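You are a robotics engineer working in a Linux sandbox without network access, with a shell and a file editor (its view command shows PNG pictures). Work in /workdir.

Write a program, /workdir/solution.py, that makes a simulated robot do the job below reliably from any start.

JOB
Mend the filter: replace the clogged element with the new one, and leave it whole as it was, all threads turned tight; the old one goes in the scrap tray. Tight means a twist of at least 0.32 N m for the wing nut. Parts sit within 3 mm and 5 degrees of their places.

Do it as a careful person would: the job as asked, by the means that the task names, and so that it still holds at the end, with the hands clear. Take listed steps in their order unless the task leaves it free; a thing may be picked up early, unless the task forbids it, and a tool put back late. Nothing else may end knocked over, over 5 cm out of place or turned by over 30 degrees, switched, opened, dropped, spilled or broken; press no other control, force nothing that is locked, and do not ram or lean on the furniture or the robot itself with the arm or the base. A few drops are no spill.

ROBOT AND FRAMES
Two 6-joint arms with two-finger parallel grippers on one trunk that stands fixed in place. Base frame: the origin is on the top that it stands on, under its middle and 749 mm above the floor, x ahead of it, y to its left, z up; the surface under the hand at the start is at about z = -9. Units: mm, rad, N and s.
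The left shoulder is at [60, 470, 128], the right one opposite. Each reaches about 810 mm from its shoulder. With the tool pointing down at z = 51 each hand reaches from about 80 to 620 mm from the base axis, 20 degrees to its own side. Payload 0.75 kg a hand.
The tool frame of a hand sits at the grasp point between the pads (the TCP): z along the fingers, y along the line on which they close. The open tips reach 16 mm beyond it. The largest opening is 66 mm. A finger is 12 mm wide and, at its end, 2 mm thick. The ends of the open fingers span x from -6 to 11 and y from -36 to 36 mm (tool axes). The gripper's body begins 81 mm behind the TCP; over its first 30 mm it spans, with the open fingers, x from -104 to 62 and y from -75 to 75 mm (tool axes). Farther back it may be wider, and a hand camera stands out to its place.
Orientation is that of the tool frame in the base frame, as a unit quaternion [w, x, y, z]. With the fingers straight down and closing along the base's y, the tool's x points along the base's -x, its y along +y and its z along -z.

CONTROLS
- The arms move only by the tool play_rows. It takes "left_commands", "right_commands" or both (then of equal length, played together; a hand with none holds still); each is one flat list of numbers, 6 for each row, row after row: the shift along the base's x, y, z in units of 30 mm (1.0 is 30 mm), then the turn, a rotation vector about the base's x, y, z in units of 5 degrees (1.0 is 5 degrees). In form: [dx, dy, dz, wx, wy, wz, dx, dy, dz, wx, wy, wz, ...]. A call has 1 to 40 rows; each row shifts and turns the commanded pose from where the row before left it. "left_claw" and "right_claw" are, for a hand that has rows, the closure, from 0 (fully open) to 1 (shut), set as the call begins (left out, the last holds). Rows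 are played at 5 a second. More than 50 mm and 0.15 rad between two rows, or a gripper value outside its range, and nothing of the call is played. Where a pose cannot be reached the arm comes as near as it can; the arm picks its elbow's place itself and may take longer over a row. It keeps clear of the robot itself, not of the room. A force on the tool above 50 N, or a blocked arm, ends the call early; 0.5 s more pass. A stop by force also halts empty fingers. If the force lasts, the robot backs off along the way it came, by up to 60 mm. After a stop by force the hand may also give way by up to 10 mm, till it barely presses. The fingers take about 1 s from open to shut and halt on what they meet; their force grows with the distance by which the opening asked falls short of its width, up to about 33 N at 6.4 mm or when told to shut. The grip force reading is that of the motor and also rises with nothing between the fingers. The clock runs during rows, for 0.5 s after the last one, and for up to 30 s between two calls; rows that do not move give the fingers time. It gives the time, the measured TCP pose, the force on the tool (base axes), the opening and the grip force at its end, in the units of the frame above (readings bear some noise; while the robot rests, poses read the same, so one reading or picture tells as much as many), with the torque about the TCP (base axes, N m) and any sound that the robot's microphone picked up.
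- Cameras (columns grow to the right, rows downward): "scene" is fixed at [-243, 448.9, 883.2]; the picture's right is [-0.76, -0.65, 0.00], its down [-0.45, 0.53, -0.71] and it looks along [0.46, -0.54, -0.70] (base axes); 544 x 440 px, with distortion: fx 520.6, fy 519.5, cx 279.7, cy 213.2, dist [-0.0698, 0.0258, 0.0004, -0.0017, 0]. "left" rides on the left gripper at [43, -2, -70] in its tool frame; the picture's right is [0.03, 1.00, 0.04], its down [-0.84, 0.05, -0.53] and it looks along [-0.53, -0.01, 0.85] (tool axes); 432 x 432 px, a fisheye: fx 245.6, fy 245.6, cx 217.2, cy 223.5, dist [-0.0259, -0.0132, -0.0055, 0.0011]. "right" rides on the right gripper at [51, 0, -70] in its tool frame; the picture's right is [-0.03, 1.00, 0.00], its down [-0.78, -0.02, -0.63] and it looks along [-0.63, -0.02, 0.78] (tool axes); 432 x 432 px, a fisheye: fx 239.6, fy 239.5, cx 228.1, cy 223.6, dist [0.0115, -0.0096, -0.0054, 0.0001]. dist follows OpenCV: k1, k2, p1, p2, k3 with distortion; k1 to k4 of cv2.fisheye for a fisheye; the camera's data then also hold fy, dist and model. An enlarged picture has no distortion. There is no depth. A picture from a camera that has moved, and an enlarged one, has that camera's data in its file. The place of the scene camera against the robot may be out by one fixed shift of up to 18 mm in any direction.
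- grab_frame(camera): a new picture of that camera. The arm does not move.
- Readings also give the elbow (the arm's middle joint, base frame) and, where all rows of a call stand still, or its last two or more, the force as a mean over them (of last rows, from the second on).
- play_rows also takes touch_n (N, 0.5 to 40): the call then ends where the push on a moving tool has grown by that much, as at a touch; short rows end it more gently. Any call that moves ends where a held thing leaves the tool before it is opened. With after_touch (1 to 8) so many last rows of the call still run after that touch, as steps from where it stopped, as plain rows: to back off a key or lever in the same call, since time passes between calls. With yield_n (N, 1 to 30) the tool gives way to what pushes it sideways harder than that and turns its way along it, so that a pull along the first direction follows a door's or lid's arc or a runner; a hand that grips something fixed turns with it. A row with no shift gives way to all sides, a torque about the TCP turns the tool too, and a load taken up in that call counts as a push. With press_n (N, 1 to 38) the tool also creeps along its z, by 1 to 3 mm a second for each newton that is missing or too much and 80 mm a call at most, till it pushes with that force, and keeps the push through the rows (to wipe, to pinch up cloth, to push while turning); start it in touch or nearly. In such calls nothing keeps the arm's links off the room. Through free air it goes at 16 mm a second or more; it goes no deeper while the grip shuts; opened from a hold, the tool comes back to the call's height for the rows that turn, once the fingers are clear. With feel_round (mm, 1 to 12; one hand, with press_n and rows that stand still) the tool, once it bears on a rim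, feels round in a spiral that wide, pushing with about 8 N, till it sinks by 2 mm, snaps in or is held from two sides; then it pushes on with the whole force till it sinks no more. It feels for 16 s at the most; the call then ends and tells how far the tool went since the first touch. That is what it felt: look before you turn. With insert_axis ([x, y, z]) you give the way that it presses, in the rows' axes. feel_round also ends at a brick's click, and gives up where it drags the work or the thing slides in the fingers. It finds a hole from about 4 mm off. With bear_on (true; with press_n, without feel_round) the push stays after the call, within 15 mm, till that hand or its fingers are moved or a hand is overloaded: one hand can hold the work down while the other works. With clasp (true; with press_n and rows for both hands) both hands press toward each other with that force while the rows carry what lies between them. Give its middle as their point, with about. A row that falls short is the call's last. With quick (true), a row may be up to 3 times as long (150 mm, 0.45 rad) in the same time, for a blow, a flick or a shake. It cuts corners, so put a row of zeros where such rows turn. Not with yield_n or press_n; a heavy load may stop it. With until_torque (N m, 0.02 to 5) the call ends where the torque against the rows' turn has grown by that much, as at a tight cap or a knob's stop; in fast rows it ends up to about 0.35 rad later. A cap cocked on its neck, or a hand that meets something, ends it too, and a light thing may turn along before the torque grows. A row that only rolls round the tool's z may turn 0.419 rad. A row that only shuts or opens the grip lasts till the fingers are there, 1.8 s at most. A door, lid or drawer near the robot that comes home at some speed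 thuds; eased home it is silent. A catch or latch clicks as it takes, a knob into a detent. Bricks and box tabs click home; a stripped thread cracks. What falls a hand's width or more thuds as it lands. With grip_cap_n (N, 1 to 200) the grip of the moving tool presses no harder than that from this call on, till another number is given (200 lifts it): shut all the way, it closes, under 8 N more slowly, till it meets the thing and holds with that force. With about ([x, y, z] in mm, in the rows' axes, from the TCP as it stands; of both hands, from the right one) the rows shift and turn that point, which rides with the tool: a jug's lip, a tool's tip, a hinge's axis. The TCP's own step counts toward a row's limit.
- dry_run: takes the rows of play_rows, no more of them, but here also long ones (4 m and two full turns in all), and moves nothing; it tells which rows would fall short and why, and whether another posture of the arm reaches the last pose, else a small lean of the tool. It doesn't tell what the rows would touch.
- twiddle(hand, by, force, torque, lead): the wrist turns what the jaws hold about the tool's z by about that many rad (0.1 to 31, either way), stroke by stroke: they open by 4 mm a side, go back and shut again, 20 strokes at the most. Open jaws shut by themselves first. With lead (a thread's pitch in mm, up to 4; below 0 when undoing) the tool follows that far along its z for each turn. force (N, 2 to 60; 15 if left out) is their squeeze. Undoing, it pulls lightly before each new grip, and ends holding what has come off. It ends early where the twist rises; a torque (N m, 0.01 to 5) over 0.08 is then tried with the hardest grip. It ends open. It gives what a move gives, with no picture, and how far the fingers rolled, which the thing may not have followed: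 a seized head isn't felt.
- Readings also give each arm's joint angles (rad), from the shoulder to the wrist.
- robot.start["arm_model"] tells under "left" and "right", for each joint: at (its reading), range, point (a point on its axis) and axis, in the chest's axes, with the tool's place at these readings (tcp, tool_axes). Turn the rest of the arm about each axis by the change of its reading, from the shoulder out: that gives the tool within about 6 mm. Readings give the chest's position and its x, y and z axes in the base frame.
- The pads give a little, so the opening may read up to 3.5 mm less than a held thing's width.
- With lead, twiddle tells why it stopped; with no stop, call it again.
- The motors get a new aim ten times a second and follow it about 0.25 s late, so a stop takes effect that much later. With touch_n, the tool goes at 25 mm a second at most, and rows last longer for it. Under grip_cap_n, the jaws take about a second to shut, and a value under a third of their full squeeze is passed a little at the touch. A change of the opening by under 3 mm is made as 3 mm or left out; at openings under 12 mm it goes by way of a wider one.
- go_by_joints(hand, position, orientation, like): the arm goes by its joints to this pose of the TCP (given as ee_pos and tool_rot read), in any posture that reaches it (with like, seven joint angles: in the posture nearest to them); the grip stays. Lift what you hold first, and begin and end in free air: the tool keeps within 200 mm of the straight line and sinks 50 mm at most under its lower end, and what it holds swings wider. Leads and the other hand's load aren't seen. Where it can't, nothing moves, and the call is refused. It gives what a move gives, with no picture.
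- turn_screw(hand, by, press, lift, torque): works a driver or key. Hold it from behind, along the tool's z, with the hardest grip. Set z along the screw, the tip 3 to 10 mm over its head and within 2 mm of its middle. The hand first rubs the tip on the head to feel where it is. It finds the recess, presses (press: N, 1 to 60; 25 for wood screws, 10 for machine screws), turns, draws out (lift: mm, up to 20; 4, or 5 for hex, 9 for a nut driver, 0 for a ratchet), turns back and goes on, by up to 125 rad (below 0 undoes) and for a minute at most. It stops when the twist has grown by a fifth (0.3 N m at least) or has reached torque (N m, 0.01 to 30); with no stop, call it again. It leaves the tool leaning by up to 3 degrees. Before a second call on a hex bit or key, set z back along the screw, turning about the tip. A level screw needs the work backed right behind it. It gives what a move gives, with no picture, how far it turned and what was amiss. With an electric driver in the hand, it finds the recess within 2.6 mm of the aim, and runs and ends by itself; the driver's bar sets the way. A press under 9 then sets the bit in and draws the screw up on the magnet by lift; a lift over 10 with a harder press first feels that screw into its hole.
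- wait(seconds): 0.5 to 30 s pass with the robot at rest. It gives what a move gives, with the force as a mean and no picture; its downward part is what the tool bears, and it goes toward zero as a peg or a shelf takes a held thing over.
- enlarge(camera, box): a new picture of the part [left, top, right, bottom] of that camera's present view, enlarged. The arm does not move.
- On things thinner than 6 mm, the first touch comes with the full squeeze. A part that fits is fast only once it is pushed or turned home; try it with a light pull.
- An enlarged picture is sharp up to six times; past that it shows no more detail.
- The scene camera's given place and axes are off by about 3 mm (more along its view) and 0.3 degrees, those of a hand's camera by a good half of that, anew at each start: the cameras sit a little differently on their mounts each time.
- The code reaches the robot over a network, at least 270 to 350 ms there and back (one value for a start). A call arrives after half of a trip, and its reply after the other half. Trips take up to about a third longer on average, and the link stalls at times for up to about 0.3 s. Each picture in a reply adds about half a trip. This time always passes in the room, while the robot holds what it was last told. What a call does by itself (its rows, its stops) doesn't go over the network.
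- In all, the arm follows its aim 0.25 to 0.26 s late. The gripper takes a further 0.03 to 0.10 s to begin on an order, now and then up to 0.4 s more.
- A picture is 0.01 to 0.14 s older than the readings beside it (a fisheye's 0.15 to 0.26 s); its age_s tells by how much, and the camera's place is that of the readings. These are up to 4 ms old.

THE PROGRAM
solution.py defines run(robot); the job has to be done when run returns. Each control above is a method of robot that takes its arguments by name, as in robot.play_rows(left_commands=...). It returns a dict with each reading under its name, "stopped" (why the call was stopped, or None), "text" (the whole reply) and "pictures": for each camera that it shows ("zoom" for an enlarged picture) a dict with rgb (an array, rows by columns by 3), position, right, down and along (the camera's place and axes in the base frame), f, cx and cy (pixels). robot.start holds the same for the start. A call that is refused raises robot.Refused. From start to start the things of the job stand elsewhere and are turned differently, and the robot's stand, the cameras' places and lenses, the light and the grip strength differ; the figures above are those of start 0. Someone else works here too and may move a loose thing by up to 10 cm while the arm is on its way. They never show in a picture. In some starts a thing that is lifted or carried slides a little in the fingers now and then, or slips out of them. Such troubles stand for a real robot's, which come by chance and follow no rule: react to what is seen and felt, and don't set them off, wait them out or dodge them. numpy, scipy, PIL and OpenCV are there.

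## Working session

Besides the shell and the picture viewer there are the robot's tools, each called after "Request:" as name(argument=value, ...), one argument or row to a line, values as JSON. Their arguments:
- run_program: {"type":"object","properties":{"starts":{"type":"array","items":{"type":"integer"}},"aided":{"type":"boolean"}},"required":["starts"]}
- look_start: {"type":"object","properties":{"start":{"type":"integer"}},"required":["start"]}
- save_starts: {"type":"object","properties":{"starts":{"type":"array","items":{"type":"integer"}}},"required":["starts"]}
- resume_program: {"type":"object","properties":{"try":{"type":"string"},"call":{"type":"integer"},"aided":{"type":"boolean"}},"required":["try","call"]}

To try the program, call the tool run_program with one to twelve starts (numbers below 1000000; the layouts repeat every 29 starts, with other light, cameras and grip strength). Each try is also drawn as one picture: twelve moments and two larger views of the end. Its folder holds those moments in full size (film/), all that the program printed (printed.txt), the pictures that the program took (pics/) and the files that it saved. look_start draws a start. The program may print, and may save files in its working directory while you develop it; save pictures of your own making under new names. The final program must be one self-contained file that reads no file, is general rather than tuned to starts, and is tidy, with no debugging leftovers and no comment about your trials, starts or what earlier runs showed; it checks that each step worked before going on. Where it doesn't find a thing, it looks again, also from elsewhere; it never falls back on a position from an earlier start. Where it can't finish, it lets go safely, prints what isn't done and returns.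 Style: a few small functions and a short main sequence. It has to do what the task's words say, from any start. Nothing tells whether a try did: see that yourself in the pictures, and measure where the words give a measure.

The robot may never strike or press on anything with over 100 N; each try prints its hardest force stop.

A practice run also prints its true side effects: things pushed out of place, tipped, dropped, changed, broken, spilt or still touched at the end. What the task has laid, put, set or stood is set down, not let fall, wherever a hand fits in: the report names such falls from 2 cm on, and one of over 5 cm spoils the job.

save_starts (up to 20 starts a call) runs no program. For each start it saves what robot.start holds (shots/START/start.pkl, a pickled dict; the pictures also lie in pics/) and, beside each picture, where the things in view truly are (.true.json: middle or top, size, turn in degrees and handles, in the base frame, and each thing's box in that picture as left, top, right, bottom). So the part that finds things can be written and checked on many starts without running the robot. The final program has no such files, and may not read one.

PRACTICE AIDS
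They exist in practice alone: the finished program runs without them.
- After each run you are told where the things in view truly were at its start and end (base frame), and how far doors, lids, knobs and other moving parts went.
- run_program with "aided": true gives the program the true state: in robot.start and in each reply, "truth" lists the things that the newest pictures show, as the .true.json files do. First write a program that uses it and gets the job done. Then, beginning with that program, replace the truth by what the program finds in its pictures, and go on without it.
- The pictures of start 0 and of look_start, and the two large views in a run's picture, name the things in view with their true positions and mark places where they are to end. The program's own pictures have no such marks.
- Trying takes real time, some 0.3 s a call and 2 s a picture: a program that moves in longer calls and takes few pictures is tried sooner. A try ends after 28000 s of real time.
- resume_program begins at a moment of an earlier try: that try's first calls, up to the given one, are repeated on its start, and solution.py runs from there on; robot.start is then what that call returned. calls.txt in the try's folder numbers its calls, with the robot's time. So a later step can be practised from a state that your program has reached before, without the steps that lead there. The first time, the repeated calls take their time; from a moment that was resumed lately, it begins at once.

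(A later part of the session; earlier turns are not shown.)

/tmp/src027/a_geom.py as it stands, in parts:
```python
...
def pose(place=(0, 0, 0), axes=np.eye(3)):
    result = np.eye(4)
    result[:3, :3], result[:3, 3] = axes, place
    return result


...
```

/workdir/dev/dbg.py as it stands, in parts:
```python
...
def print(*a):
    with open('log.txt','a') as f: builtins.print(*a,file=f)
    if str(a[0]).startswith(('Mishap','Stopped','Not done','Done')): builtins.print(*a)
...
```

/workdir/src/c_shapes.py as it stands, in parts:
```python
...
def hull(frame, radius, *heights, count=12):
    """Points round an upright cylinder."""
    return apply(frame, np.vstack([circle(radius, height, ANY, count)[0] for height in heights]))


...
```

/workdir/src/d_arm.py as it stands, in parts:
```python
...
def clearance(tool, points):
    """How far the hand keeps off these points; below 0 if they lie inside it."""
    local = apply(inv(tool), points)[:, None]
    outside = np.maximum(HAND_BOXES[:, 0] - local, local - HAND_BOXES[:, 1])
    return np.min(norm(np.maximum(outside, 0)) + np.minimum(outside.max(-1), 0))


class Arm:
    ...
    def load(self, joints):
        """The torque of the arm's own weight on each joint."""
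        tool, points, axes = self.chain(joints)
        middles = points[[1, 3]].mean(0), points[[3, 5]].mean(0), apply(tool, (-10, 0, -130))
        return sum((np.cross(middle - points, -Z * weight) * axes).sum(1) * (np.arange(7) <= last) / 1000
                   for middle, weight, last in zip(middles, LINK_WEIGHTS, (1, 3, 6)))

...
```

```bash
cd /workdir && cat src/f_*.py src/g_*.py
```

```text
# ---------------------------------------------------------------- the things on the bench

STUD_TOP, THREAD_TOP = 147.0, 140.6


# The ways in which each part can rest, from upright on by quarter turns: its outline, radius and height,
# the height at which the fingertips hold it, its width between them, and whether it is round from above.
WAYS = {
    "wing nut": [(nut_outline, 22, 24, 2, 18, False), (lying(nut_side, 17.5, 5.3, 1.8), 24, 19, 2.5, 43, False)],
    "cover": [(cover_outline, 29, 14, 2, 58, True), (lying(cover_side, 4.7), 29, 58, 25, 58, False),
              (cover_underside, 29, 14, 5, 58, True)],
    "sight ring": [(ring_outline, 29, 26, 5, 58, True), (lying(ring_side, 13), 32, 58, 25, 58, False)],
    "old element": [(old_outline, 29, 58, 34, 58, True), (lying(element_side, 29), 41, 58, 25, 58, False)],
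    "new element": [(new_outline, 29, 58, 34, 58, True), (lying(element_side, 29), 41, 58, 25, 58, False)],
}


class Part:
    """A loose part. Its frame is level and lies under its middle."""

    def __init__(self, name, tint, seat, scale):
        self.name, self.tint, self.scale = name, tint, scale
        self.frame, self.seat, self.held = seat, seat, None
        self.lies(0)

    def lies(self, turns):
        """Takes the part to lie so many quarter turns off upright."""
        outline, *sizes, self.round = WAYS[self.name][turns]
        self.turns, self.outline = turns, scaled(outline, self.scale)
        self.radius, self.height, self.hold, self.span = np.multiply(sizes, self.scale)


class Bench:
    """The arms, the filter's pose and size, and where its parts were last seen."""

    def __init__(self, arms, base, scale):
        self.arms = sorted(arms, key=lambda arm: norm(arm.shoulder - base[:3, 3]))
        self.base, self.scale = base, scale
        self.stud_top = base[2, 3] + STUD_TOP * scale
        self.parts = [Part(name, tint, raised(base, height * scale), scale) for name, tint, height
                      in zip(WAYS, (BRASS, BLUE, AMBER, DARK, AMBER), (132.6, 120, 94, 36, 36))]
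        self.nut, self.cover, self.ring, self.old, self.new = self.parts

    def obstacles(self, site):
        """Points on the mast, the stud and the parts, except on what stands at the site of the work."""
        posts = [(self.base, 5, STUD_TOP * self.scale)] + [(p.frame, p.radius, p.height) for p in self.parts]
        return np.vstack([MAST] + [hull(frame, radius, *np.arange(top, 0, -30))
                                   for frame, radius, top in posts if norm((frame - site)[:2, 3]) > 20])

    def on_stud(self, frame):
        return norm((frame - self.base)[:2, 3]) < 25

    def table(self, height=0.0):
        """A square grid of points over the table, 5 mm apart."""
        x, y = np.mgrid[-100:600:5, -850:850:5]
        return np.dstack([x, y, np.full(x.shape, self.base[2, 3] + height)])


def match(view, part, frames):
    """The likeliest pose of a part, at or near one of these, and the share of its outline that shows there."""
    return clearest(fit(view, part.outline, guess, [2, 2, 2, 0.01, 0.01, 0.2], 1.5)
                    for guess in likeliest(view, part.outline, frames, 4, 2.8, 1.5))


def poses_near(part, guess, reach, heights, swing):
    frames = shifted(guess, np.vstack([grid(reach, max(reach / 8, 1)) + Z * z for z in heights]))
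    return frames if part.round else np.vstack([frames @ turn(Z * yaw) for yaw in np.arange(-swing, swing, 0.13)])


def sight(arm, part, guess, reach, heights=(-3, 0, 3)):
    """Looks for a part close to a guess, as match."""
    view = arm.look(hull(guess, part.radius + reach + 5, min(heights), max(heights) + part.height))
    log_see(arm, part, view, guess, *match(view, part, poses_near(part, guess, reach, heights, 1.6)), reach, 0)  # DEBUG
    return match(view, part, poses_near(part, guess, reach, heights, 1.6))


def see(arm, part, reach):
    """Measures anew where a part is."""
    frame, share = sight(arm, part, part.frame, reach)
    if share < 0.5:
        raise Trouble(f"the {part.name} is not where it was expected")
    part.frame = level(frame)


def overviews(bench, arm):
    """Pictures of the table all round the arm's resting place."""
    take_turn(bench, arm)
    for yaw in np.array([0, 1, -1, 2, -2]) * -np.sign(arm.shoulder[1]):
        travel(bench, arm, arm.hand(arm.home, yaw))
        yield arm.look()


def candidates(bench, part, view):
    """The places that look most like the upright part, then like a patch of its colour, those in the open first."""
    def places(least, most):
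        return shifted(pose(), table[(least < bare) & (bare < most) & (across(table, view.camera[:3, 3]) < 400)])

    table = bench.table()
    bare = ndimage.uniform_filter(bare_in(view, table) * 1.0, 35)
    patch = np.hstack([circle(share * part.span, part.height / 2, part.tint, 24) for share in (0.4, 0.65)])
    yield from likeliest(view, part.outline, places(0.1, 2), 2 * part.round, 50, 4)
    for frames in (places(0.5, 2), places(0.1, 0.5)):
        yield from likeliest(view, lambda eye: patch, frames, 3, 50, 0.37 * part.span)


def recognise(arm, part, guess, reach):
    """Looks for a part near a guess, however it may lie; returns as match, and its quarter turns off upright."""
    view, fits = arm.look(hull(guess, 45 + reach, 0, 50)), []
    for turns in reversed(range(len(WAYS[part.name]))):
        part.lies(turns)
        for yaw in np.arange(1 if part.round else 6) * np.pi / 3:
            fits.append((*match(view, part, poses_near(part, guess @ turn(Z * yaw), reach, [0], 0.53)), turns))
    log_way(arm, part, view, guess, fits)  # DEBUG
    return clearest(fits)


def search(bench, part):
    """Looks over the table till the part is seen alike from two places."""
    part.lies(0)
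    for arm in sorted(bench.arms, key=lambda arm: norm(arm.shoulder - part.frame[:3, 3] + 100 * Y)):
        for view in overviews(bench, arm):
            for guess in candidates(bench, part, view):
                frame, share, turns = recognise(arm, part, guess, 0.8 * part.radius)
                if share > 0.62:
                    arm.move(pose(arm.home + 80 * unit((view.camera - frame)[:3, 3] * [1, 1, 0]), arm.tool[:3, :3]))
                    _, again, turns_again = recognise(arm, part, level(frame), 6)
                    if share + again > 1.35 and turns_again == turns:
                        part.frame = level(frame)
                        return part.lies(turns)
    raise Trouble(f"the {part.name} was not found")


def bare_in(view, table):
    """The points of the table at which the picture shows plain green."""
    shades = ndimage.median_filter(np.log(np.nan_to_num(view.sample(view.project(table))) + 20), (3, 3, 1))
    plain = ndimage.morphological_gradient(shades, (3, 3, 1)).max(-1) < 0.2
    return plain & (ndimage.median_filter(view.tinge(table, NOT_GREEN), 7) < -0.015)


def free_spot(bench, arm, part, nearest=210, farthest=460, space=110):
    """A pose on bare table, apart from the other parts and with room for the hand round it."""
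    table = bench.table()
    apart = np.min([across(table, other.frame[:3, 3]) for other in bench.parts if other is not part], 0)
    away = across(table, arm.shoulder)
    handy, bare = (apart > space) & (away > nearest) & (away < farthest), apart < 50
    bare |= across(table, part.frame[:3, 3]) < 50
    for view in overviews(bench, arm):
        bare |= bare_in(view, table)
        room = handy * np.minimum(ndimage.distance_transform_edt(np.pad(bare, 1), 5)[1:-1, 1:-1], 120)
        if room.max() > 105:
            break
    print('room', room.max())  # DEBUG
    if room.max() < 65:
        raise Trouble(f"there is no room to lay the {part.name} down")
    return pose(table.reshape(-1, 3)[np.argmax(20 * room - across(table, bench.base[:3, 3]))])


def tray_in(bench, view):
    """The middle of the tray's floor, if the picture shows the whole tray."""
    table = bench.table(28)
    red = (view.tinge(table, NOT_GREEN) > 0.1) & (view.tinge(table, BRASS) > 0.3)
    for border in cv2.findContours(red.astype(np.uint8), cv2.RETR_EXTERNAL, cv2.CHAIN_APPROX_NONE)[0]:
        middle, sides, _ = cv2.minAreaRect(table[border[:, 0, 1], border[:, 0, 0], :2].astype(np.float32))
        min(sides) < 50 or print('tray', np.round(middle), np.round(sides))  # DEBUG
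        if 105 < min(sides) < 175 and 130 < max(sides) < 205:
            return pose([*middle, bench.base[2, 3] + 4])
    return None


def find_tray(bench):
    for arm in sorted(bench.arms, key=lambda arm: arm.side):
        for view in overviews(bench, arm):
            if (tray := tray_in(bench, view)) is not None:
                return tray
    raise Trouble("the scrap tray was not found")


# ---------------------------------------------------------------- picking and placing

YAWS = np.linspace(-2.4, 2.4, 25)
BEARING = 0.8


def crowding(tools, points):
    return max(0, 25 - min(clearance(tool, points) for tool in tools)) / 10


def aloft(bench, tool, below=0.0):
    """The pose straight above at which the fingers, and what hangs this far below them, clear the filter."""
    return raised(tool, max(0, bench.base[2, 3] + 158 * bench.scale + 12 + TIP + below - tool[2, 3]))


def travel(bench, arm, target):
    """Goes up, across, round the mast if that is in the way, and down to a pose."""
    if norm((target - arm.tool)[:2, 3]) > 10 or norm(rotvec(target[:3, :3] @ arm.tool[:3, :3].T)) > 0.2:
        below = arm.part.hold if arm.part else 0
        start, end = aloft(bench, arm.tool, below), aloft(bench, target, below)
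        if (start - arm.tool)[2, 3] > 2:
            arm.move(start, 15, free=False)
        between = [arm.true_pose(joints) for joints in arm.course(end, 50)[0]]
        if crowding(between, MAST) > crowding([start, end], MAST) + 0.3:
            detour = between[len(between) // 2]
            detour[:2, 3] = 230 * unit(unit(start[:2, 3]) + unit(end[:2, 3]))
            arm.move(detour)
        arm.move(end)
        if arm.part is None:
            arm.hold_still()
    arm.move(target, 15)


def take_turn(bench, arm):
    """Sends every other arm out of this one's way."""
    for other in bench.arms:
        if other is not arm and norm(other.tool[:3, 3] - other.home) > 20:
            travel(bench, other, other.hand(other.home))
    return arm


def grip_pose(arm, part, frame, yaw, lean=0.0):
    tips = arm.hand(frame[:3, 3] + Z * part.hold, yaw, lean)
    return tips @ pose((-min(part.span / 12, 3.4), 0, -TIP))


def yaws_along(arm, frame):
    """The hand's yaws at which the fingers close along the frame's y axis."""
    yaws = wrap(heading(frame[:, 0]) - heading(frame[:3, 3] - arm.shoulder) + np.array([0, np.pi]))
    return yaws[np.abs(yaws) < 2.8]


def handiest(bench, arm, part, frame, lean, yaws=YAWS):
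    """The cost and the yaw of the handiest grip on the part at this place."""
    points, choices = bench.obstacles(frame), [(np.inf, 0.0)]
    for yaw in yaws:
        low = grip_pose(arm, part, frame, yaw, lean)
        high = aloft(bench, low, part.hold)
        if arm.reaches(low) and arm.reaches(high):
            choices.append((0.3 * abs(yaw) + crowding([low, (low + high) / 2, high], points), yaw))
    return min(choices)


def best_yaw(bench, arm, part, frame, lean, yaws):
    cost, yaw = handiest(bench, arm, part, frame, lean, yaws)
    if cost > 8:
        raise Trouble(f"the {arm.side} hand does not get at the {part.name}")
    return yaw


def plan(bench, part, goal):
    """The arm and the lean that suit both the part's place and the goal."""
    choices = [(lean + sum(handiest(bench, arm, part, frame, lean)[0] for frame in (part.frame, goal)), arm, lean)
               for arm in bench.arms for lean in ([0.0] if part is bench.nut else np.arange(0, 0.9, 0.08))]
    cost, arm, lean = min(choices, key=lambda choice: choice[0])
    print('plan', part.name, arm.side, 'lean %.2f cost %.2f' % (lean, cost), part.frame[:3, 3], goal[:3, 3])  # DEBUG
    if cost > 8:
        raise Trouble(f"no hand gets at the {part.name}")
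    return take_turn(bench, arm), lean


def holds(arm, part):
    return arm.part is part and -5 < arm.width - part.span < 4


def seize(arm, part):
    arm.claw(1)
    arm.part, part.held = part, inv(arm.tool) @ part.frame
    if not holds(arm, part):
        raise Trouble(f"the fingers did not close on the {part.name}")


def check_hold(arm, part):
    """Measures how the part sits in the fingers, in which it may have slid; returns its pose."""
    if not holds(arm, part):
        raise Trouble(f"the {part.name} has left the fingers")
    view = arm.look(hull(arm.tool @ part.held, part.radius + 10, -5, part.height))
    kept = match(view, part, (arm.tool @ part.held)[None])
    slid = match(view, part, arm.tool @ shifted(part.held, grid(12, 1.2)[:, [0, 2, 1]]))
    frame, share = slid if slid[1] > kept[1] + 0.05 else kept
    log_see(arm, part, view, arm.tool @ part.held, frame, share, 10, 1)  # DEBUG
    if share > 0.45:
        part.held = inv(arm.tool) @ frame
    return arm.tool @ part.held


def pick(bench, arm, part, lean, yaws=YAWS):
    """Looks at the part from close above, lowers the open fingers round it and grips it."""
    over = part.height - part.hold
    for height, reach in ((max(over + 35, 70), 14), (over + 8, 4)):
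        yaw = best_yaw(bench, arm, part, part.frame, lean, yaws if part.round else yaws_along(arm, part.frame))
        travel(bench, arm, raised(grip_pose(arm, part, part.frame, yaw, lean), height))
        see(arm, part, reach)
    grip = grip_pose(arm, part, part.frame, yaw, lean)
    arm.settle(raised(grip, over + 6))
    if arm.lower(grip) > 3:
        raise Trouble(f"the fingers did not get round the {part.name}")
    arm.settle(grip, 0.9, 0.8)
    seize(arm, part)
    show(arm, 'shut', grip)  # DEBUG


def upright_over(tool, held, goal):
    """The tool's pose, near the given one, that stands the held part upright at the goal."""
    tool = turn(np.cross((tool @ held)[:3, 2], Z)) @ tool
    return pose((goal - tool @ held)[:3, 3]) @ tool


def bring(bench, arm, part, goal, tool):
    """Carries the held part to above the goal; returns the tool's pose, near the one given, that puts it there."""
    entry, within = (bench.stud_top - goal[2, 3], 0.4) if bench.on_stud(goal) else (50, 1.5)
    travel(bench, arm, raised(upright_over(tool, part.held, goal), entry + 20))
    check_hold(arm, part)
    tool = upright_over(tool, part.held, goal)
    arm.settle(raised(tool, entry + 7), within, 3 * within)
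    return tool


def slip_on(bench, arm, part, goal, tool):
    """Lowers the held part over the stud, feeling round for it if the hole misses."""
    offsets = grid(2.6, 1.1)
    for offset in offsets[np.argsort(norm(offsets))]:
        target = pose(offset) @ upright_over(tool, part.held, goal)
        if offset.any():
            arm.rise(4)
            arm.settle(raised(target, (arm.tool - target)[2, 3]))
        arm.lower(target, 6)
        show(arm, 'slip', tool)  # DEBUG
        if check_hold(arm, part)[2, 3] < min(goal[2, 3] + 6, bench.stud_top - 3.5):
            return
    raise Trouble(f"the {part.name} does not go onto the stud")


def let_go(arm, closure=0.0):
    arm.rise(0)
    arm.claw(closure)
    arm.part = None


def place(bench, arm, part, goal, lean, yaws=YAWS):
    """Sets the held part down at the goal and checks that it stands there."""
    yaw = best_yaw(bench, arm, part, goal, lean, yaws)
    tool = bring(bench, arm, part, goal, grip_pose(arm, part, goal, yaw, lean))
    if bench.on_stud(goal):
        slip_on(bench, arm, part, goal, tool)
    elif abs(arm.lower(tool, 15)) > 12:
        raise Trouble(f"the {part.name} did not come down on the table")
    let_go(arm)
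    part.frame = level(arm.tool @ part.held)
    arm.rise(part.height - part.hold + 15)
    see(arm, part, 10)
```

```bash
cd /workdir && cat src/h_*.py src/i_*.py dev/dbg.py dev/e10.py dev/e11.py dev/resume.py tools/dry.py
```

```text
# ---------------------------------------------------------------- the wing nut

HALF_STROKE = 1.6
TIGHT = 0.85


def hover_over_nut(bench):
    """Brings the nearer hand over the stud; returns it and the yaw round which it has room for a half turn."""
    arm, nut, points = plan(bench, bench.nut, bench.nut.seat)[0], bench.nut, bench.obstacles(bench.base)

    def cost(middle):
        tools = [grip_pose(arm, nut, nut.seat, middle + yaw) for yaw in np.linspace(-1.7, 1.7, 15)]
        return 0.1 * abs(middle) + np.mean([crowding([tool], points) ** 2 for tool in tools])

    middle = min(np.linspace(-1.2, 1.2, 13), key=cost)
    travel(bench, arm, raised(grip_pose(arm, nut, nut.frame, middle), 35))
    return arm, middle


def grip_nut(bench, arm, near):
    """Turns the open hand to about this yaw, looks at the nut and grips it low on its hub; returns the yaw."""
    nut = bench.nut
    arm.roll(arm.roll_to(arm.hand(arm.tool[:3, 3], near)))
    see(arm, nut, 4)
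    off = wrap(yaws_along(arm, nut.frame)[0] - near, np.pi)
    yaw = near + np.sign(off) * max(abs(off) - 0.3, 0)
    yaw -= np.pi * np.sign(yaw) * (abs(yaw) > 2.85)
    gap = (nut.frame - nut.seat)[2, 3]
    arm.settle(raised(grip_pose(arm, nut, nut.frame, yaw), 1 - np.clip(gap, 0, 3)), 0.8, 1.6, 8)
    seize(arm, nut)
    return yaw


def lift_nut(bench, arm):
    """Pulls lightly on the held nut; tells whether it has come off the stud."""
    start = arm.tool
    for height in (4, 6.5, 9, 12):
        arm.move(raised(start, height), 8, free=False)
        if arm.push < -7.5 and (arm.tool - start)[2, 3] < height / 3:
            return False
    return check_hold(arm, bench.nut)[2, 3] > bench.stud_top - 3


def unscrew(bench):
    """Turns the nut off in half turns; ends holding it."""
    arm, middle = hover_over_nut(bench)
    for _ in range(22):
        arm.roll(grip_nut(bench, arm, middle - HALF_STROKE) - middle - HALF_STROKE)
        show(arm, 'off', bench.nut.frame)  # DEBUG
        if (bench.nut.frame - bench.base)[2, 3] > (THREAD_TOP - 2) * bench.scale and lift_nut(bench, arm):
            return
        let_go(arm, 0.1)
    raise Trouble("the wing nut does not come off")


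def turn_down(arm, angle, step):
    """Turns the held nut clockwise, in shorter steps once it resists; tells whether it has come tight."""
    while angle > 0.01:
        arm.roll(min(step, angle))
        angle -= step
        if arm.twist > 0.27:
            show(arm, 'tight')  # DEBUG
            step = 0.04
        if arm.twist > TIGHT:
            return True
    return False


def tighten(bench, nut):
    """Turns the nut down the stud in half turns till it is tight on the cover."""
    shift(bench, nut, on_thread)
    arm, middle = hover_over_nut(bench)
    for stroke in range(22):
        yaw = grip_nut(bench, arm, middle + HALF_STROKE)
        wary = stroke < 2 or (nut.frame - nut.seat)[2, 3] < 1.8
        arm.rise(-3)
        tight = turn_down(arm, yaw - middle + HALF_STROKE, 0.16 if wary else 0.65)
        show(arm, 'on', nut.frame)  # DEBUG
        let_go(arm, 0.1)
        if tight:
            break
    arm.rise(40)
    see(arm, nut, 4)
    if not tight or (nut.frame - nut.seat)[2, 3] > 2.5:
        shift(bench, nut, aside)
        raise Trouble("the wing nut did not come tight on the cover")


# ---------------------------------------------------------------- the job
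# A destination gives the pose to which a part still has to go, or None once it is there.

def aside(bench, part):
    return free_spot(bench, bench.arms[0], part) if bench.on_stud(part.frame) else None


def in_tray(bench, part):
    tray = find_tray(bench)
    return tray if norm((tray - part.frame)[:3, 3]) > 40 else None


def on_seat(bench, part):
    return part.seat if norm((part.seat - part.frame)[:3, 3]) > 3.5 else None


def on_thread(bench, part):
    start = raised(bench.base, THREAD_TOP * bench.scale)
    return start if not bench.on_stud(part.frame) or (part.frame - start)[2, 3] > 3 else None


def shift(bench, part, destination):
    """Takes a part to its destination and checks that it is there."""
    if (goal := destination(bench, part)) is None:
        return
    arm, lean = plan(bench, part, goal)
    if part is bench.nut and bench.on_stud(part.frame):
        unscrew(bench)
    else:
        pick(bench, arm, part, lean)
    place(bench, arm, part, goal, lean)
    if destination(bench, part) is not None:
        raise Trouble(f"the {part.name} did not come to its place")


def tip_up(bench, part):
    """Lays a toppled part where there is room, its top away from the arm, and raises that by a quarter turn."""
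    arm, lean = plan(bench, part, part.frame)
    room = free_spot(bench, arm, part, nearest=300, farthest=420, space=160)
    spot = apply(arm.hand(room[:3, 3], BEARING), 70 * X)
    pick(bench, arm, part, lean)
    place(bench, arm, part, pose(spot), lean, [BEARING - np.pi * (part.held[0, 0] < 0)])
    pick(bench, arm, part, -0.68, [BEARING])
    tool = arm.hand(spot, BEARING - np.pi, 0.9) @ pose(-TIP * Z)
    travel(bench, arm, raised(tool, 50))
    arm.lower(tool)
    arm.robot.grab_frame(camera='scene')  # DEBUG
    let_go(arm)
    arm.rise(60)
    part.lies(part.turns - 1)
    part.frame = level(pose(spot, tool[:3, :3]))


def find_upright(bench, part):
    """Finds a part on the table and stands it up if it has toppled."""
    for _ in range(3):
        search(bench, part)
        if not part.turns:
            return
        while part.turns:
            tip_up(bench, part)
    raise Trouble(f"the {part.name} does not stand upright")


def relocate(bench, part):
    """Finds a part again: on the stud, or else anywhere on the table."""
    arm = take_turn(bench, bench.arms[0])
    travel(bench, arm, viewpoint(arm, bench.base[:3, 3] + Z * (STUD_TOP * bench.scale + 60)))
    part.lies(0)
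    frame, share = sight(arm, part, part.seat, 4, range(-3, 13, 3))
    arm.robot.grab_frame(camera='scene')  # DEBUG
    if share > 0.6:
        part.frame = level(frame)
    else:
        find_upright(bench, part)


def free_hands(bench):
    """Lets go of a part that is on the stud, sets any other down on the table, and raises the hands."""
    for arm in bench.arms:
        part = arm.part
        if part and holds(arm, part):
            arm.rise(0)
            frame = arm.tool @ part.held
            if not (bench.on_stud(frame) and frame[2, 3] < bench.stud_top - 4):
                lean = np.arccos(min(1, -arm.tool[2, 2]))
                place(bench, arm, part, free_spot(bench, arm, part), lean)
        let_go(arm)
        arm.move(aloft(bench, arm.tool), 15, free=False)


def persist(bench, part, step):
    """Does a step; after a mishap it frees the hands, finds the part again and starts the step over."""
    for attempt in range(7):
        try:
            if attempt:
                free_hands(bench)
                relocate(bench, part)
            return step(bench, part)
        except Trouble as trouble:
            print(f"Mishap: {trouble}")
    raise Trouble(f"the {part.name} could not be handled")


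STEPS = (("find the new element", "new", find_upright),
         ("take off the wing nut", "nut", partial(shift, destination=aside)),
         ("take off the cover", "cover", partial(shift, destination=aside)),
         ("take off the sight ring", "ring", partial(shift, destination=aside)),
         ("put the old element in the tray", "old", partial(shift, destination=in_tray)),
         ("fit the new element", "new", partial(shift, destination=on_seat)),
         ("refit the sight ring", "ring", partial(shift, destination=on_seat)),
         ("refit the cover", "cover", partial(shift, destination=on_seat)),
         ("screw the wing nut on tight", "nut", tighten))


def run(robot):
    to_do = list(STEPS)
    try:
        bench = Bench(*survey(robot))
        try:
            for _, part, step in STEPS:
                persist(bench, getattr(bench, part), step)
                to_do.pop(0)
        finally:
            free_hands(bench)
            take_turn(bench, None)
    except (Trouble, robot.Refused) as trouble:
        print(f"Stopped: {trouble}")
    print("Not done: " + "; ".join(step[0] for step in to_do) if to_do else "Done")

import pickle,builtins
np.set_printoptions(precision=1,suppress=True,linewidth=200)
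BLIND=()
SEEN=[];LOW=[];ARMS=[]
def print(*a):
    with open('log.txt','a') as f: builtins.print(*a,file=f)
    if str(a[0]).startswith(('Mishap','Stopped','Not done','Done')): builtins.print(*a)
def show(arm,tag='',ref=None):
    r=arm.reply;d=arm.side;T=arm.tool
    print(' ',tag,'t%.0f'%r['time'],T[:3,3]-(0 if ref is None else ref[:3,3]),'q7 %.2f lag %.3f'%(arm.joints[6],arm.aim[6]-arm.joints[6]),'Fz',r[d+'_contact_force'][2],'T',arm.twist,'w',arm.width)
def log_see(arm,part,view,guess,frame,share,reach,tilt):
    SEEN.append(1);seat=part.seat;way=part.turns
    with open('seen.pkl','ab') as f: pickle.dump(dict(name=part.name,lens={**view.lens,'rgb':cv2.imencode('.png',np.asarray(view.lens['rgb'],np.uint8))[1]},gains=arm.gains,camera=view.camera,tool=arm.tool,guess=guess,frame=frame,share=share,reach=reach,tilt=tilt,width=arm.width,seat=seat,scale=BENCH[0].scale,way=way,base=BENCH[0].base),f)
    print('    see%d'%(len(SEEN)-1),part.name+'~'*way,'%.2f'%share,'d',(frame-guess)[:3,3],'seat',(frame-seat)[:3,3],'tilt',np.degrees(frame[:2,2]),'hand',apply(inv(arm.tool),frame[:3,3]))
_note=Arm.note
def note(self,reply):
    _note(self,reply)
    ex=[l for l in reply['text'].split('\n') if not l.startswith(('left','right','chest','time'))]
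    if ex and reply['time']>0: print('TEXT',reply['time'],self.side,*ex)
Arm.note=note
_play=Arm.play
def play(self,aims,**o):
    q0=self.joints;a0=self.aim
    try: _play(self,aims,**o)
    finally:
        import sys
        names=[];fr=sys._getframe(1)
        while fr and len(names)<4: names.append(fr.f_code.co_name);fr=fr.f_back
        L=sys._getframe(1).f_locals
        with open('moves.pkl','ab') as f: pickle.dump(dict(side=self.side,t=self.reply['time'],q0=q0,a0=a0,q=self.joints,aim=self.aim,bias=self.bias,load=self.load(self.joints),tool=self.tool,target=L.get('target'),course=L.get('course'),leads=L.get('leads'),free=L.get('free'),names=names,F=self.reply[self.side+'_contact_force'],T=self.reply[self.side+'_ft_torque'],w=self.width),f)
Arm.play=play
BENCH=[];_binit=Bench.__init__
def binit(self,*a):
    _binit(self,*a);BENCH.append(self)
def log_way(arm,part,view,guess,fits):
    fr,sh,k=clearest(fits);part.lies(k);log_see(arm,part,view,guess,fr,sh,18,0);part.lies(0)
    print('    ways',['%.2f'%max(f[1] for f in fits if f[2]==j) for j in range(len(WAYS[part.name]))])
Bench.__init__=binit
_overviews=overviews
def overviews(bench,arm):
    for view in _overviews(bench,arm):
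        with open('views.pkl','ab') as f: pickle.dump(dict(lens={**view.lens,'rgb':cv2.imencode('.png',np.asarray(view.lens['rgb'],np.uint8))[1]},gains=arm.gains,camera=view.camera,base=bench.base,scale=bench.scale,t=arm.reply['time'],side=arm.side,frames={p.name:p.frame for p in bench.parts}),f)
        yield view
def tr(bench,part,tag):
    arm=bench.arms[0];T={}
    for c in ('scene','left','right'):
        for t in arm.robot.grab_frame(camera=c).get('truth',[]): T[t['name']]=t
    print('TRUTH',tag,part.name,[(n,t.get('centre'),t['tilt']) for n,t in T.items() if t.get('tilt',0)>3])
def upset(n):
    todo=[1]
    def step(bench,part):
        if todo:
            todo.pop()
            if n==0:
                arm=bench.arms[0];pick(bench,arm,part,0);was=part.frame
                travel(bench,arm,arm.hand(was[:3,3]+Z*110,0.3,-.4));let_go(arm)
            for k in range(n):
                t=part.turns;tip_up(bench,part)
                part.lies((t+1)%len(WAYS[part.name]))
                if part.turns==1: part.frame=part.frame
            tr(bench,part,'upset')
        find_upright(bench,part);tr(bench,part,'after')
    return step
STEPS=STEPS[:4]+(('x','nut',upset(0)),('x','cover',upset(2)),('x','new',upset(1)),('x','nut',upset(0)))+STEPS[4:]
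def run(robot):
    arm=Arm(robot,'right');rest(arm);seen=set()
    def ask(t):
        a=arm.chain(arm.aim)[0];hi=raised(t,max(0,200-t[2,3]));rows=[]
        P=[a]+[arm.chain(q)[0] for q in arm.course(hi,250)[0][1:]]+[t]
        for a,b in zip(P,P[1:]): rows+=list(np.r_[(b-a)[:3,3]/30,np.degrees(rotvec(b[:3,:3]@a[:3,:3].T))/5])
        r=robot.dry_run(right_commands=rows);import re
        k=re.sub(r'[-\d.]+','#',r['text'])[:70]
        if k not in seen and len(seen)<8: seen.add(k);print(r.keys(),r['text'])
        return r['text']
    out=[]
    for r in (110,130,150,170,190,210):
      for yaw,lean in ((0,0),(0,-.3),(0,-.6),(1.5,0),(1.5,.4),(2.4,0),(2.4,.4),(2.4,.7)):
        t=arm.hand(arm.shoulder*[1,1,0]+rot(Z*.8)@X*r+Z*25,yaw,lean)@pose(-TIP*Z)
        try: out.append(('base',r,yaw,lean,t,ask(t)))
        except Trouble: pass
    for x in (70,85,100,115,130,150,170):
      for yaw in (0,.8,1.57,-1.57):
        for z in (20,150):
          t=arm.hand(np.array([x,0,z]),yaw)
          out.append(('mast',x,yaw,z,t,ask(t)))
    pickle.dump(out,open('dry.pkl','wb'))
    t=arm.hand(arm.shoulder*[1,1,0]+rot(Z*.8)@X*130+Z*300);arm.move(t);arm.move(raised(t,-190),8)
    print(arm.reply['text'],arm.reply.keys())
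_survey=survey
def survey(robot):
    for c in ('left','right','scene'):
        if c not in robot.start['pictures']: robot.start['pictures'][c]=robot.grab_frame(camera=c)['pictures'][c]
    return _survey(robot)
"""ideal-arm dry run of the motions: dry.py job|tip layouts..."""
exec(open('/workdir/tools/common.py').read())
import builtins
print=lambda *a:None
show=log_see=lambda *a:None
LOW=[];LOG=[]
class R:
    def grab_frame(s,**k): pass
Arm.hold_still=lambda s:None
def move(s,target,pace=26.,free=True):
    c=s.course(target,max(pace,20))[0];s.joints=c[-1];LOG.append((c,norm((s.tool-target)[:3,3]),[s.true_pose(q) for q in c]))
Arm.move=move
Arm.lower=lambda s,t,b=0:s.move(t) or 0
Arm.claw=lambda s,c:None
see=lambda *a:None
holds=lambda *a:True
check_hold=lambda a,p:a.tool@p.held
def truth(s):
    th={}
    for c in ['scene','right','left']:
        for t in json.load(open(f'/workdir/shots/{s}/pics/000_{c}.true.json'))['things']: th[t['name']]=t
    return th
CORN=np.array([c for b in HAND_BOXES[[0,2]] for c in itertools.product(*b.T)])
def report(tag,z0):
    Q=np.vstack([l[0] for l in LOG]);T=[t for l in LOG for t in l[2]]
    out='%s j6 %.2f..%.2f j5 %.2f j7 %.2f j4 %.2f err %.0f lean %.2f low %.0f mast %.0f'%(tag,Q[:,5].min(),Q[:,5].max(),abs(Q[:,4]).max(),abs(Q[:,6]).max(),Q[:,3].max(),max(l[1] for l in LOG),max(np.arccos(min(1,-t[2,2])) for t in T),min(apply(t,CORN)[:,2].min() for t in T)-z0,min(clearance(t,MAST) for t in T));LOG.clear();return out
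def setup(s):
    rb=R();rb.start=pickle.load(open(f'/workdir/shots/{s}/start.pkl','rb'));T=truth(s);z=T['new element']['foot_top_z'][0]
    g=lambda n,h=0:pose([*T[n].get('centre',T[n].get('top'))[:2],z+h])
    b=Bench([Arm(rb,c) for c in('left','right')],g('filter cover'),T['filter cover']['size'][0]/58);b.new.frame=g('new element')
    for a in b.arms: rest(a)
    LOG.clear();return b,g,z
if __name__=='__main__':
  for s in map(int,sys.argv[2:]):
    b,g,z=setup(s);out=[]
    if sys.argv[1]=='job':
        for p in b.parts[:3]: p.frame=pose((900,0,0))
        for p,goal in((b.old,g('scrap tray',4)),(b.new,b.new.seat)):
            try: a,l=plan(b,p,goal);pick(b,a,p,l);place(b,a,p,goal,l);out.append(report(a.side[0],z))
            except Trouble as t: out.append(str(t))
        builtins.print(s,*out,sep=' | ')
    else:
        for r in(310,385,460):
          for yaw in(0,3):
            a=b.arms[0];p=b.nut;p.lies(1);p.frame=pose(a.shoulder*[1,.6,0]+[250,0,z],rot(Z*yaw))
            free_spot=lambda *x,**k:pose(a.shoulder*[1,1,0]+[r,0,z])
            try: tip_up(b,p);travel(b,a,a.hand(a.home));builtins.print(s,r,yaw,report(a.side,z))
            except Trouble as t: builtins.print(s,r,t);a.part=None
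```

```bash
cd /workdir && cat runs/029_start24/log.txt | cut -c1-500 | head -30; cat > /tmp/d.py <<'E'
exec(open('/workdir/tools/common.py').read())
o=pickle.load(open('/workdir/runs/029_start24/dry.pkl','rb'))
for k,r,yaw,lean,t,txt in o:
    if k=='base' and r<200:
        cs=[clearance(t,hull(pose((60,-470,0)),R,*range(10,H,30))) for R,H in((50,190),(50,100))]
        print(r,yaw,lean,np.round(cs),'OK' if 'every row' in txt else txt[:210].replace('right hand would fall short','').replace('\n',' '))
E
python3 /tmp/d.py
```

```text
dict_keys(['stopped', 'text', 'right hand would fall short', 'truth', 'pictures']) right hand would fall short: row 3 (row 3: the arm would meet the robot's body; short by 62.0 mm and 0.0 rad; no clear posture reaches the last pose from here)
dict_keys(['stopped', 'text', 'every row is in reach', 'truth', 'pictures']) every row is in reach
time: 54.5
left_ee_pos: [276.7, 222.6, 332.8]
left_tool_rot: [-0.005, 0.001, 1.0, 0.007]
left_contact_force: [-1.3, 2.1, -3.0]
left_mean force: [-1.48, 1.84, -2.8]
left_ft_torque: [-0.06, -0.09, 0.01]
left_width: 66.1
left_gripper_force: 0.0
left_joint angles: [0.853, -0.028, 0.0, 1.248, 0.0, 1.941, 0.85]
left_elbow: [93.1, 431.9, 430.2]
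right_ee_pos: [151.5, -376.8, 108.0]
right_tool_rot: [-0.004, -0.389, 0.921, -0.003]
right_contact_force: [-0.2, 0.2, 3.6]
right_mean force: [0.2, 0.7, 3.64]
right_ft_torque: [-0.04, 0.1, -0.07]
right_width: 66.1
right_gripper_force: 0.1
right_joint angles: [0.796, -0.731, 0.0, 2.583, -0.002, 1.299, -0.003]
right_elbow: [-49.1, -580.9, 391.0]
right joints allow a turn about the tool's z of: [2.967, -2.967]
chest position: [-0.0, -0.1, 128.0]
chest axes: [[1.0, 0.0, 0.0], [0.0, 1.0, 0.0], [0.0, 0.0, 1.0]] dict_keys(['stopped', 'text', 'time', 'left_ee_pos', 'left_tool_rot', 'left_contact_force', 'left_mean force', 'left_ft_torque', 'left_width', 'left_gripper_force', 'left_joint angles', 'left_elbow', 'right_ee_pos', 'right_tool_rot', 'right_contact_force', 'right_mean force', 'right_ft_torque', 'right_width', 'right_gripper_force', 'right_joint angles', 'right_elbow', "right joints allow a turn about the tool's z of", 'chest positio
110 0 0 [-8. 26.] : row 3 (row 3: the arm would meet the robot's body; short by 62.0 mm and 0.0 rad; no clear posture reaches the last pose from here)
110 0 -0.3 [20. 43.] : row 3 (row 3: the arm would meet the robot's body; short by 61.0 mm and 0.0 rad; no clear posture reaches the last pose from here)
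110 0 -0.6 [44. 45.] : row 3 (row 3: the arm would meet the robot's body; short by 62.0 mm and 0.0 rad; no clear posture reaches the last pose from here)
110 1.5 0 [-14.   6.] : row 4 (row 4: the arm would meet the robot's body; short by 64.0 mm and 0.0 rad; no clear posture reaches the last pose from here)
110 1.5 0.4 [-14.   6.] : row 4 (row 4: the arm would meet the robot's body; short by 72.0 mm and 0.0 rad; no clear posture reaches the last pose from here)
110 2.4 0 [-38.  13.] : row 5 (row 5: the arm would meet the robot's body; short by 60.0 mm and 0.0 rad; no clear posture reaches the last pose from here)
110 2.4 0.4 [-11.  15.] : row 5 (row 5: the arm would meet the robot's body; short by 64.0 mm and 0.0 rad; no clear posture reaches the last pose from here)
110 2.4 0.7 [17. 17.] : row 5 (row 5: the arm would meet the robot's body; short by 66.0 mm and 0.0 rad; no clear posture reaches the last pose from here)
130 0 0 [12. 28.] : row 2 (row 2: the arm would meet the robot's body; short by 5.0 mm and 0.0 rad; no clear posture reaches the last pose from here; it does with the tool turned by [-0.262, 0.0, 0.0] 
130 0 -0.3 [38. 56.] OK
130 0 -0.6 [64. 65.] OK
130 1.5 0 [ 6. 26.] : row 4 (row 4: the arm would meet the robot's body; short by 59.0 mm and 0.0 rad; no clear posture reaches the last pose from here)
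130 1.5 0.4 [ 6. 26.] : row 4 (row 4: the arm would meet the robot's body; short by 63.0 mm and 0.0 rad; no clear posture reaches the last pose from here)
130 2.4 0 [-23.  33.] : row 5 (row 5: the arm would meet the robot's body; short by 60.0 mm and 0.0 rad; no clear posture reaches the last pose from here)
130 2.4 0.4 [ 3. 35.] : row 5 (row 5: the arm would meet the robot's body; short by 63.0 mm and 0.0 rad; no clear posture reaches the last pose from here)
130 2.4 0.7 [32. 37.] : row 5 (row 5: the arm would meet the robot's body; short by 66.0 mm and 0.0 rad; no clear posture reaches the last pose from here)
150 0 0 [32. 41.] OK
150 0 -0.3 [57. 71.] OK
150 0 -0.6 [84. 85.] OK
150 1.5 0 [26. 46.] : row 4 (row 4: the arm would meet the robot's body; short by 59.0 mm and 0.0 rad; no clear posture reaches the last pose from here)
150 1.5 0.4 [26. 46.] : row 4 (row 4: the arm would meet the robot's body; short by 63.0 mm and 0.0 rad; no clear posture reaches the last pose from here)
150 2.4 0 [-9. 51.] : row 5 (row 5: the arm would meet the robot's body; short by 41.0 mm and 0.0 rad; no clear posture reaches the last pose from here; it does with the tool turned by [-0.384, 0.349, 0.
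150 2.4 0.4 [17. 54.] OK
150 2.4 0.7 [49. 57.] OK
170 0 0 [52. 58.] OK
170 0 -0.3 [77. 87.] OK
170 0 -0.6 [104. 105.] OK
170 1.5 0 [46. 66.] : row 4 (row 4: the arm would meet the robot's body; short by 21.0 mm and 0.0 rad; no clear posture reaches the last pose from here; it does with the tool turned by [-0.262, 0.017, 0.
170 1.5 0.4 [46. 66.] : row 4 (row 4: the arm would meet the robot's body; short by 29.0 mm and 0.0 rad; no clear posture reaches the last pose from here; it does with the tool turned by [-0.244, 0.0, 0.07
170 2.4 0 [ 6. 52.] OK
170 2.4 0.4 [33. 72.] OK
170 2.4 0.7 [68. 75.] OK
190 0 0 [72. 76.] OK
190 0 -0.3 [ 97. 105.] OK
190 0 -0.6 [124. 125.] OK
190 1.5 0 [66. 84.] OK
190 1.5 0.4 [66. 83.] OK
190 2.4 0 [21. 56.] OK
190 2.4 0.4 [51. 91.] OK
190 2.4 0.7 [88. 94.] OK
```

```bash
cd /workdir && cat tools/common.py tools/rematch.py tools/rec.py tools/side2.py tools/seen.py tools/ed.py | cut -c1-260
```

```text
import sys,pickle,glob,os,json
for f in sorted(glob.glob('/workdir/src/*.py')): exec(compile(open(f).read(),f,'exec'))
np.set_printoptions(precision=2,suppress=True,linewidth=190)
def draw(view,k=2,label=''):
    im=cv2.resize(np.array(view.lens['rgb']),None,fx=k,fy=k,interpolation=cv2.INTER_CUBIC)
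    if hasattr(view,'dbg'):
        px,n,o,c,s=view.dbg
        for p,nn,oo,cc,ss in zip(px,n,o,c,s):
            q=(p+nn*ss+.5)*k-.5
            if np.abs(q).max()<5000: cv2.circle(im,tuple(np.round(q).astype(int)),1,(0,255,0) if cc>.3 and abs(oo-ss)<1.2 else (255,0,0),-1)
    cv2.putText(im,label,(4,14),0,.5,(255,255,0),1)
    return im
def montage(ims,cols,out='/workdir/v/m.png'):
    h=max(i.shape[0] for i in ims);w=max(i.shape[1] for i in ims)
    W=np.zeros((h*((len(ims)+cols-1)//cols),w*cols,3),np.uint8)
    for k,i in enumerate(ims): W[h*(k//cols):h*(k//cols)+i.shape[0],w*(k%cols):w*(k%cols)+i.shape[1]]=i
    cv2.imwrite(out,W[...,::-1])
def loadpic(f):
    p=json.load(open(f[:-4]+'.json'));p['rgb']=cv2.imread(f)[...,::-1].copy();return p
def joint(views,outl,G,keys,F,widths,shared=False,gsig=3,psig=[50,50,50,1,1,1],group=None,anchor=None):
    """outl(i,eye,g) ; optimise dims G[keys] and poses F"""
    n=len(F);K=len(keys)
    for width in widths:
        H=np.zeros((K+6*n,)*2);b=np.zeros(K+6*n);E=[]
        for i,v in enumerate(views):
            j=0 if shared else group[i] if group else i;fr=F[j];eye=apply(inv(fr),v.camera[:3,3])
            P,T,C=outl(i,eye,G);px=v.project(apply(fr,P));nr=unit(v.project(apply(fr,P+.1*T))-px)[:,::-1]*[-1,1]
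            J=[((v.project(apply(fr,outl(i,eye,{**G,k:G[k]+1e-4})[0]))-px)*nr).sum(1) for k in keys]+[((v.project(apply(fr@step_pose(s),P))-px)*nr).sum(1) for s in np.eye(6)*1e-4]
            J=np.transpose(J)/1e-4;o,c=edge_offsets(v,px,nr,C,max(width,1.5));w=c/(1+(o/(.7*width))**2)**2
            ix=np.r_[:K,K+6*j:K+6*j+6];H[np.ix_(ix,ix)]+=J.T*w@J;b[ix]+=J.T@(w*o);E+=list(np.abs(o[c>.5]));v.dbg=px,nr,o,c,0*o
        if anchor: b[K:]-=np.concatenate([step_of(inv(a)@f)/np.square(psig) for a,f in zip(anchor,F)])
        s=np.linalg.solve(H+np.diag(1/np.square(np.r_[[gsig]*K,np.tile(psig,n)])),b)
        for k,x in zip(keys,s):G[k]+=x
        for j in range(n):F[j]=F[j]@step_pose(s[K+6*j:K+6*j+6])
    print('median px',np.median(E).round(3),{k:round(float(v),2) for k,v in G.items()})

def readpose(r,side):
    w,x,y,z=r[side+'_tool_rot']
    return pose(r[side+'_ee_pos'],Rotation.from_quat([x,y,z,w]).as_matrix())
def loadseen(run):
    out=[]
    with open(glob.glob(f'/workdir/runs/{run}/seen.pkl')[0],'rb') as f:
        while 1:
            try: d=pickle.load(f)
            except EOFError: return out
            d['lens']['rgb']=cv2.imdecode(d['lens']['rgb'],1);out.append(d)
def viewof(d):
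    v=View(d['lens'],d['gains']);v.camera=d['camera'];return v
def loadmoves(run):
    out=[]
    with open(glob.glob(f'/workdir/runs/{run}/moves.pkl')[0],'rb') as f:
        while 1:
            try: out.append(pickle.load(f))
            except EOFError: return out
def partof(d,way=None):
    b=Bench([],d.get('base',pose()),d['scale']);p=[p for p in b.parts if p.name==d['name']][0]
    p.lies(d.get('way',0) if way is None else way);return p
def loadviews(run):
    out=[]
    with open(f'/workdir/runs/{run}/views.pkl','rb') as f:
        while 1:
            try: d=pickle.load(f)
            except EOFError: return out
            d['lens']['rgb']=cv2.imdecode(d['lens']['rgb'],1);out.append(d)
from common import *
import time,multiprocessing as mp
OUT={'w':nut_outline,'c':cover_outline,'s':ring_outline,'o':old_outline,'n':new_outline}
class P: pass
def redo(d):
    part=P();part.outline=scaled(OUT[d['name'][0]],d['scale']);v=viewof(d)
    if d['tilt']:
        held=inv(d['tool'])@d['guess']
        kept=match(v,part,d['guess'][None]);slid=match(v,part,d['tool']@shifted(held,grid(10,1.25)[:,[0,2,1]]))
        return slid if slid[1]>kept[1]+.06 else kept
    reach=d['reach']
    frames=shifted(d['guess'],np.vstack([grid(reach,max(reach/8,1))+Z*z for z in (-3,0,3)]))
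    if d['name'][0]=='w': frames=np.vstack([frames@turn(Z*yaw) for yaw in np.arange(-12,13)*np.pi/24])
    return match(v,part,frames)
def one(run):
    out=[]
    for i,d in enumerate(loadseen(run)):
        if d['name'][0] in sys.argv[2] and (d['name'][0]!='w' or d['tilt'] or i%4==0):
            f,s=redo(d);out.append((run,i,d['name'],d['tilt'],norm((d['frame']-d['seat'])[:2,3])<25,d['share'],s,(f-d['frame'])[:3,3],np.degrees(f[:2,2])))
    return out
if __name__=='__main__':
    runs=[f.split('/')[-2] for f in sorted(glob.glob(f'/workdir/runs/{sys.argv[1]}*/seen.pkl'))]
    R=sum(mp.Pool(2).map(one,runs),[])
    import collections
    G=collections.defaultdict(list)
    for r in R: G[r[2],r[3],r[4]].append(r)
    for k,v in sorted(G.items()): print(k[0],'held' if k[1] else '    ','stud ' if k[2] else 'table',len(v),'old',np.percentile([r[5] for r in v],[0,5,25,50]),'new',np.percentile([r[6] for r in v],[0,5,25,50]),'shift',np.percentile([norm(r[7]) for r in v],[50,
    for r in R:
        if norm(r[7])>1.2 or r[6]<float(sys.argv[3]): print(r[0],r[1],r[2],r[3],'%.2f %.2f'%r[5:7],r[7],r[8])
from common import *
import common,time
def lw(arm,part,view,guess,fits): print(['%.2f'%max(f[1] for f in fits if f[2]==j) for j in range(len(WAYS[part.name]))],end=' ')
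common.log_way=lw
class A:
    def look(s,p): return s.v
a=A();rs=np.random.RandomState(0)
for run,idx in (('027_start5',(27,40,51,62,79,92,103,114,132)),('027_start9',(0,27,48)),('027_start18',(30,44,57))):
    S=loadseen(run)
    for i in idx:
        d=S[i];a.v=viewof(d);p=partof(d,0);g=pose([*(d['frame'][:2,3]+unit(rs.randn(2))*.55*p.radius),d['base'][2,3]]);t=time.time()
        print(run,i,d['name'],d['way'],end=' ');fr,sh,k=recognise(a,p,g,.8*p.radius);print(k,(fr-d['frame'])[:3,3],'%.1fs'%(time.time()-t))
from common import *
def load(L):
    D=[]
    for run,idx in L:
        S=loadseen(run);D+=[S[i] for i in idx]
    return D
def tune(D,F,o,G,keys):
    V=[viewof(d) for d in D]
    def score(g,pr=0):
        s=0
        for d,v,f in zip(D,V,F):
            fr,sh=fit(v,scaled(o(g),d['scale']),f,[2,2,2,.01,.01,.2],1.0);px,n,of,c,st=v.dbg;s+=np.mean(c*np.exp(-(of-st)**2/1.5))
            if pr: print('%.2f z %.1f'%(sh,(fr-d['base'])[2,3]),end=' | ')
        return s/len(D)
    b=score(G)
    for step in(.8,.4,.2,.1):
        for k in keys.split():
            for sg in(1,-1):
                while (s:=score({**G,k:G[k]+sg*step}))>b+.001: b=s;G[k]+=sg*step
    score(G,1);print(b,{k:round(v,2) for k,v in G.items()});return [draw(v,.7) for v in V]
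D=load((('027_start18',(30,33,36)),('027_start9',(27,))))
def o(g):
    def e(eye):
        st=np.hstack([circle(28.3,g['a'],DARK,120),circle(28.3,g['b'],BRIGHT,120)])
        return np.hstack([side_outline(eye,[hull(pose(),g['r'],g['z0'],g['z1'],count=48)],AMBER),near_half(st,eye)])
    return lying(e,29)
G=dict(r=28.5,z0=.5,z1=57.2,a=40,b=42.)
F=[max((d['frame']@turn(Z*a) for a in(0,np.pi)),key=lambda f:fit(viewof(d),scaled(o(G),d['scale']),f,[2,2,2,.01,.01,.2],1.5)[1]) for d in D]
ims=tune(D,F,o,G,'a b z0 z1 r')
D=load((('027_start5',(92,95,96,101)),))
o=lambda g:lambda eye:np.hstack([silhouette(circle(29,14,BLUE,120),8.9,eye),circle(g['r'],g['z'],DARK,60),circle(g['r2'],g['z2'],DARK,60)])
ims+=tune(D,[d['frame'] for d in D],o,dict(r=5.1,z=12.7,r2=6.4,z2=14.),'r z r2 z2')
D=load((('027_start5',(135,132)),('027_start9',(48,51))))
def o(g):
    W=np.vstack([(6,11),WING[1:-1],(9,g['z6'])]);wings=[np.array([(x,w*y,z) for y,z in W for x in(-g['t'],g['t'])]) for w in(-1,1)]
    hub=np.vstack([hull(pose(),g['r0'],0,g['z1'],count=24),hull(pose(),g['r2'],g['z2'],count=24)])
    return lying(lambda e:side_outline(e,[hub,*wings],BRASS),17.5,5.3,g['a']/20)
G=dict(z6=1.5,t=1.5,r0=9.4,z1=.8,r2=7.,z2=13.2,a=36)
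F=[max((d['frame']@turn(Z*a)@pose(-5.5*X) for a in(0,np.pi)),key=lambda f:fit(viewof(d),scaled(o(G),d['scale']),f,[2,2,2,.01,.01,.2],1.5)[1]) for d in D]
ims+=tune(D,F,o,G,'t a z6 r0 r2 z2 z1')
montage(ims,4)
from common import *
S=loadseen(sys.argv[1]);ims=[]
for i in map(int,sys.argv[4:]):
    d=S[i];v=viewof(d);fr=d['frame']
    P=partof(d).outline(apply(inv(fr),v.camera[:3,3]))[0];px=v.project(apply(fr,P));z=np.zeros(len(px))
    v.dbg=px,0*px,z,z+1,z
    ims.append(draw(v,float(sys.argv[3]),f"{i} {d['name']} {d['share']:.2f}"))
montage(ims,int(sys.argv[2]))
def sub(f,*pairs):
    f='/workdir/'+f;s=open(f).read()
    for a,b in zip(pairs[::2],pairs[1::2]):
        assert s.count(a)==1,(s.count(a),a);s=s.replace(a,b)
    open(f,'w').write(s)
def func(f,name,text):
    """replace a top-level function/class or a method (name starting with 4 spaces)"""
    import re
    f='/workdir/'+f;s=open(f).read();ind=name[:len(name)-len(name.lstrip())]
    m=re.search(r'^%s(def|class) %s\b.*?(?=\n+^ {0,%d}\S|\Z)'%(ind,name.strip(),len(ind)),s,re.S|re.M);assert m,name
    s=s[:m.start()]+text.strip('\n')+s[m.end():]
    open(f,'w').write(re.sub(r'\n{4,}','\n\n\n',s).rstrip('\n')+'\n')
```

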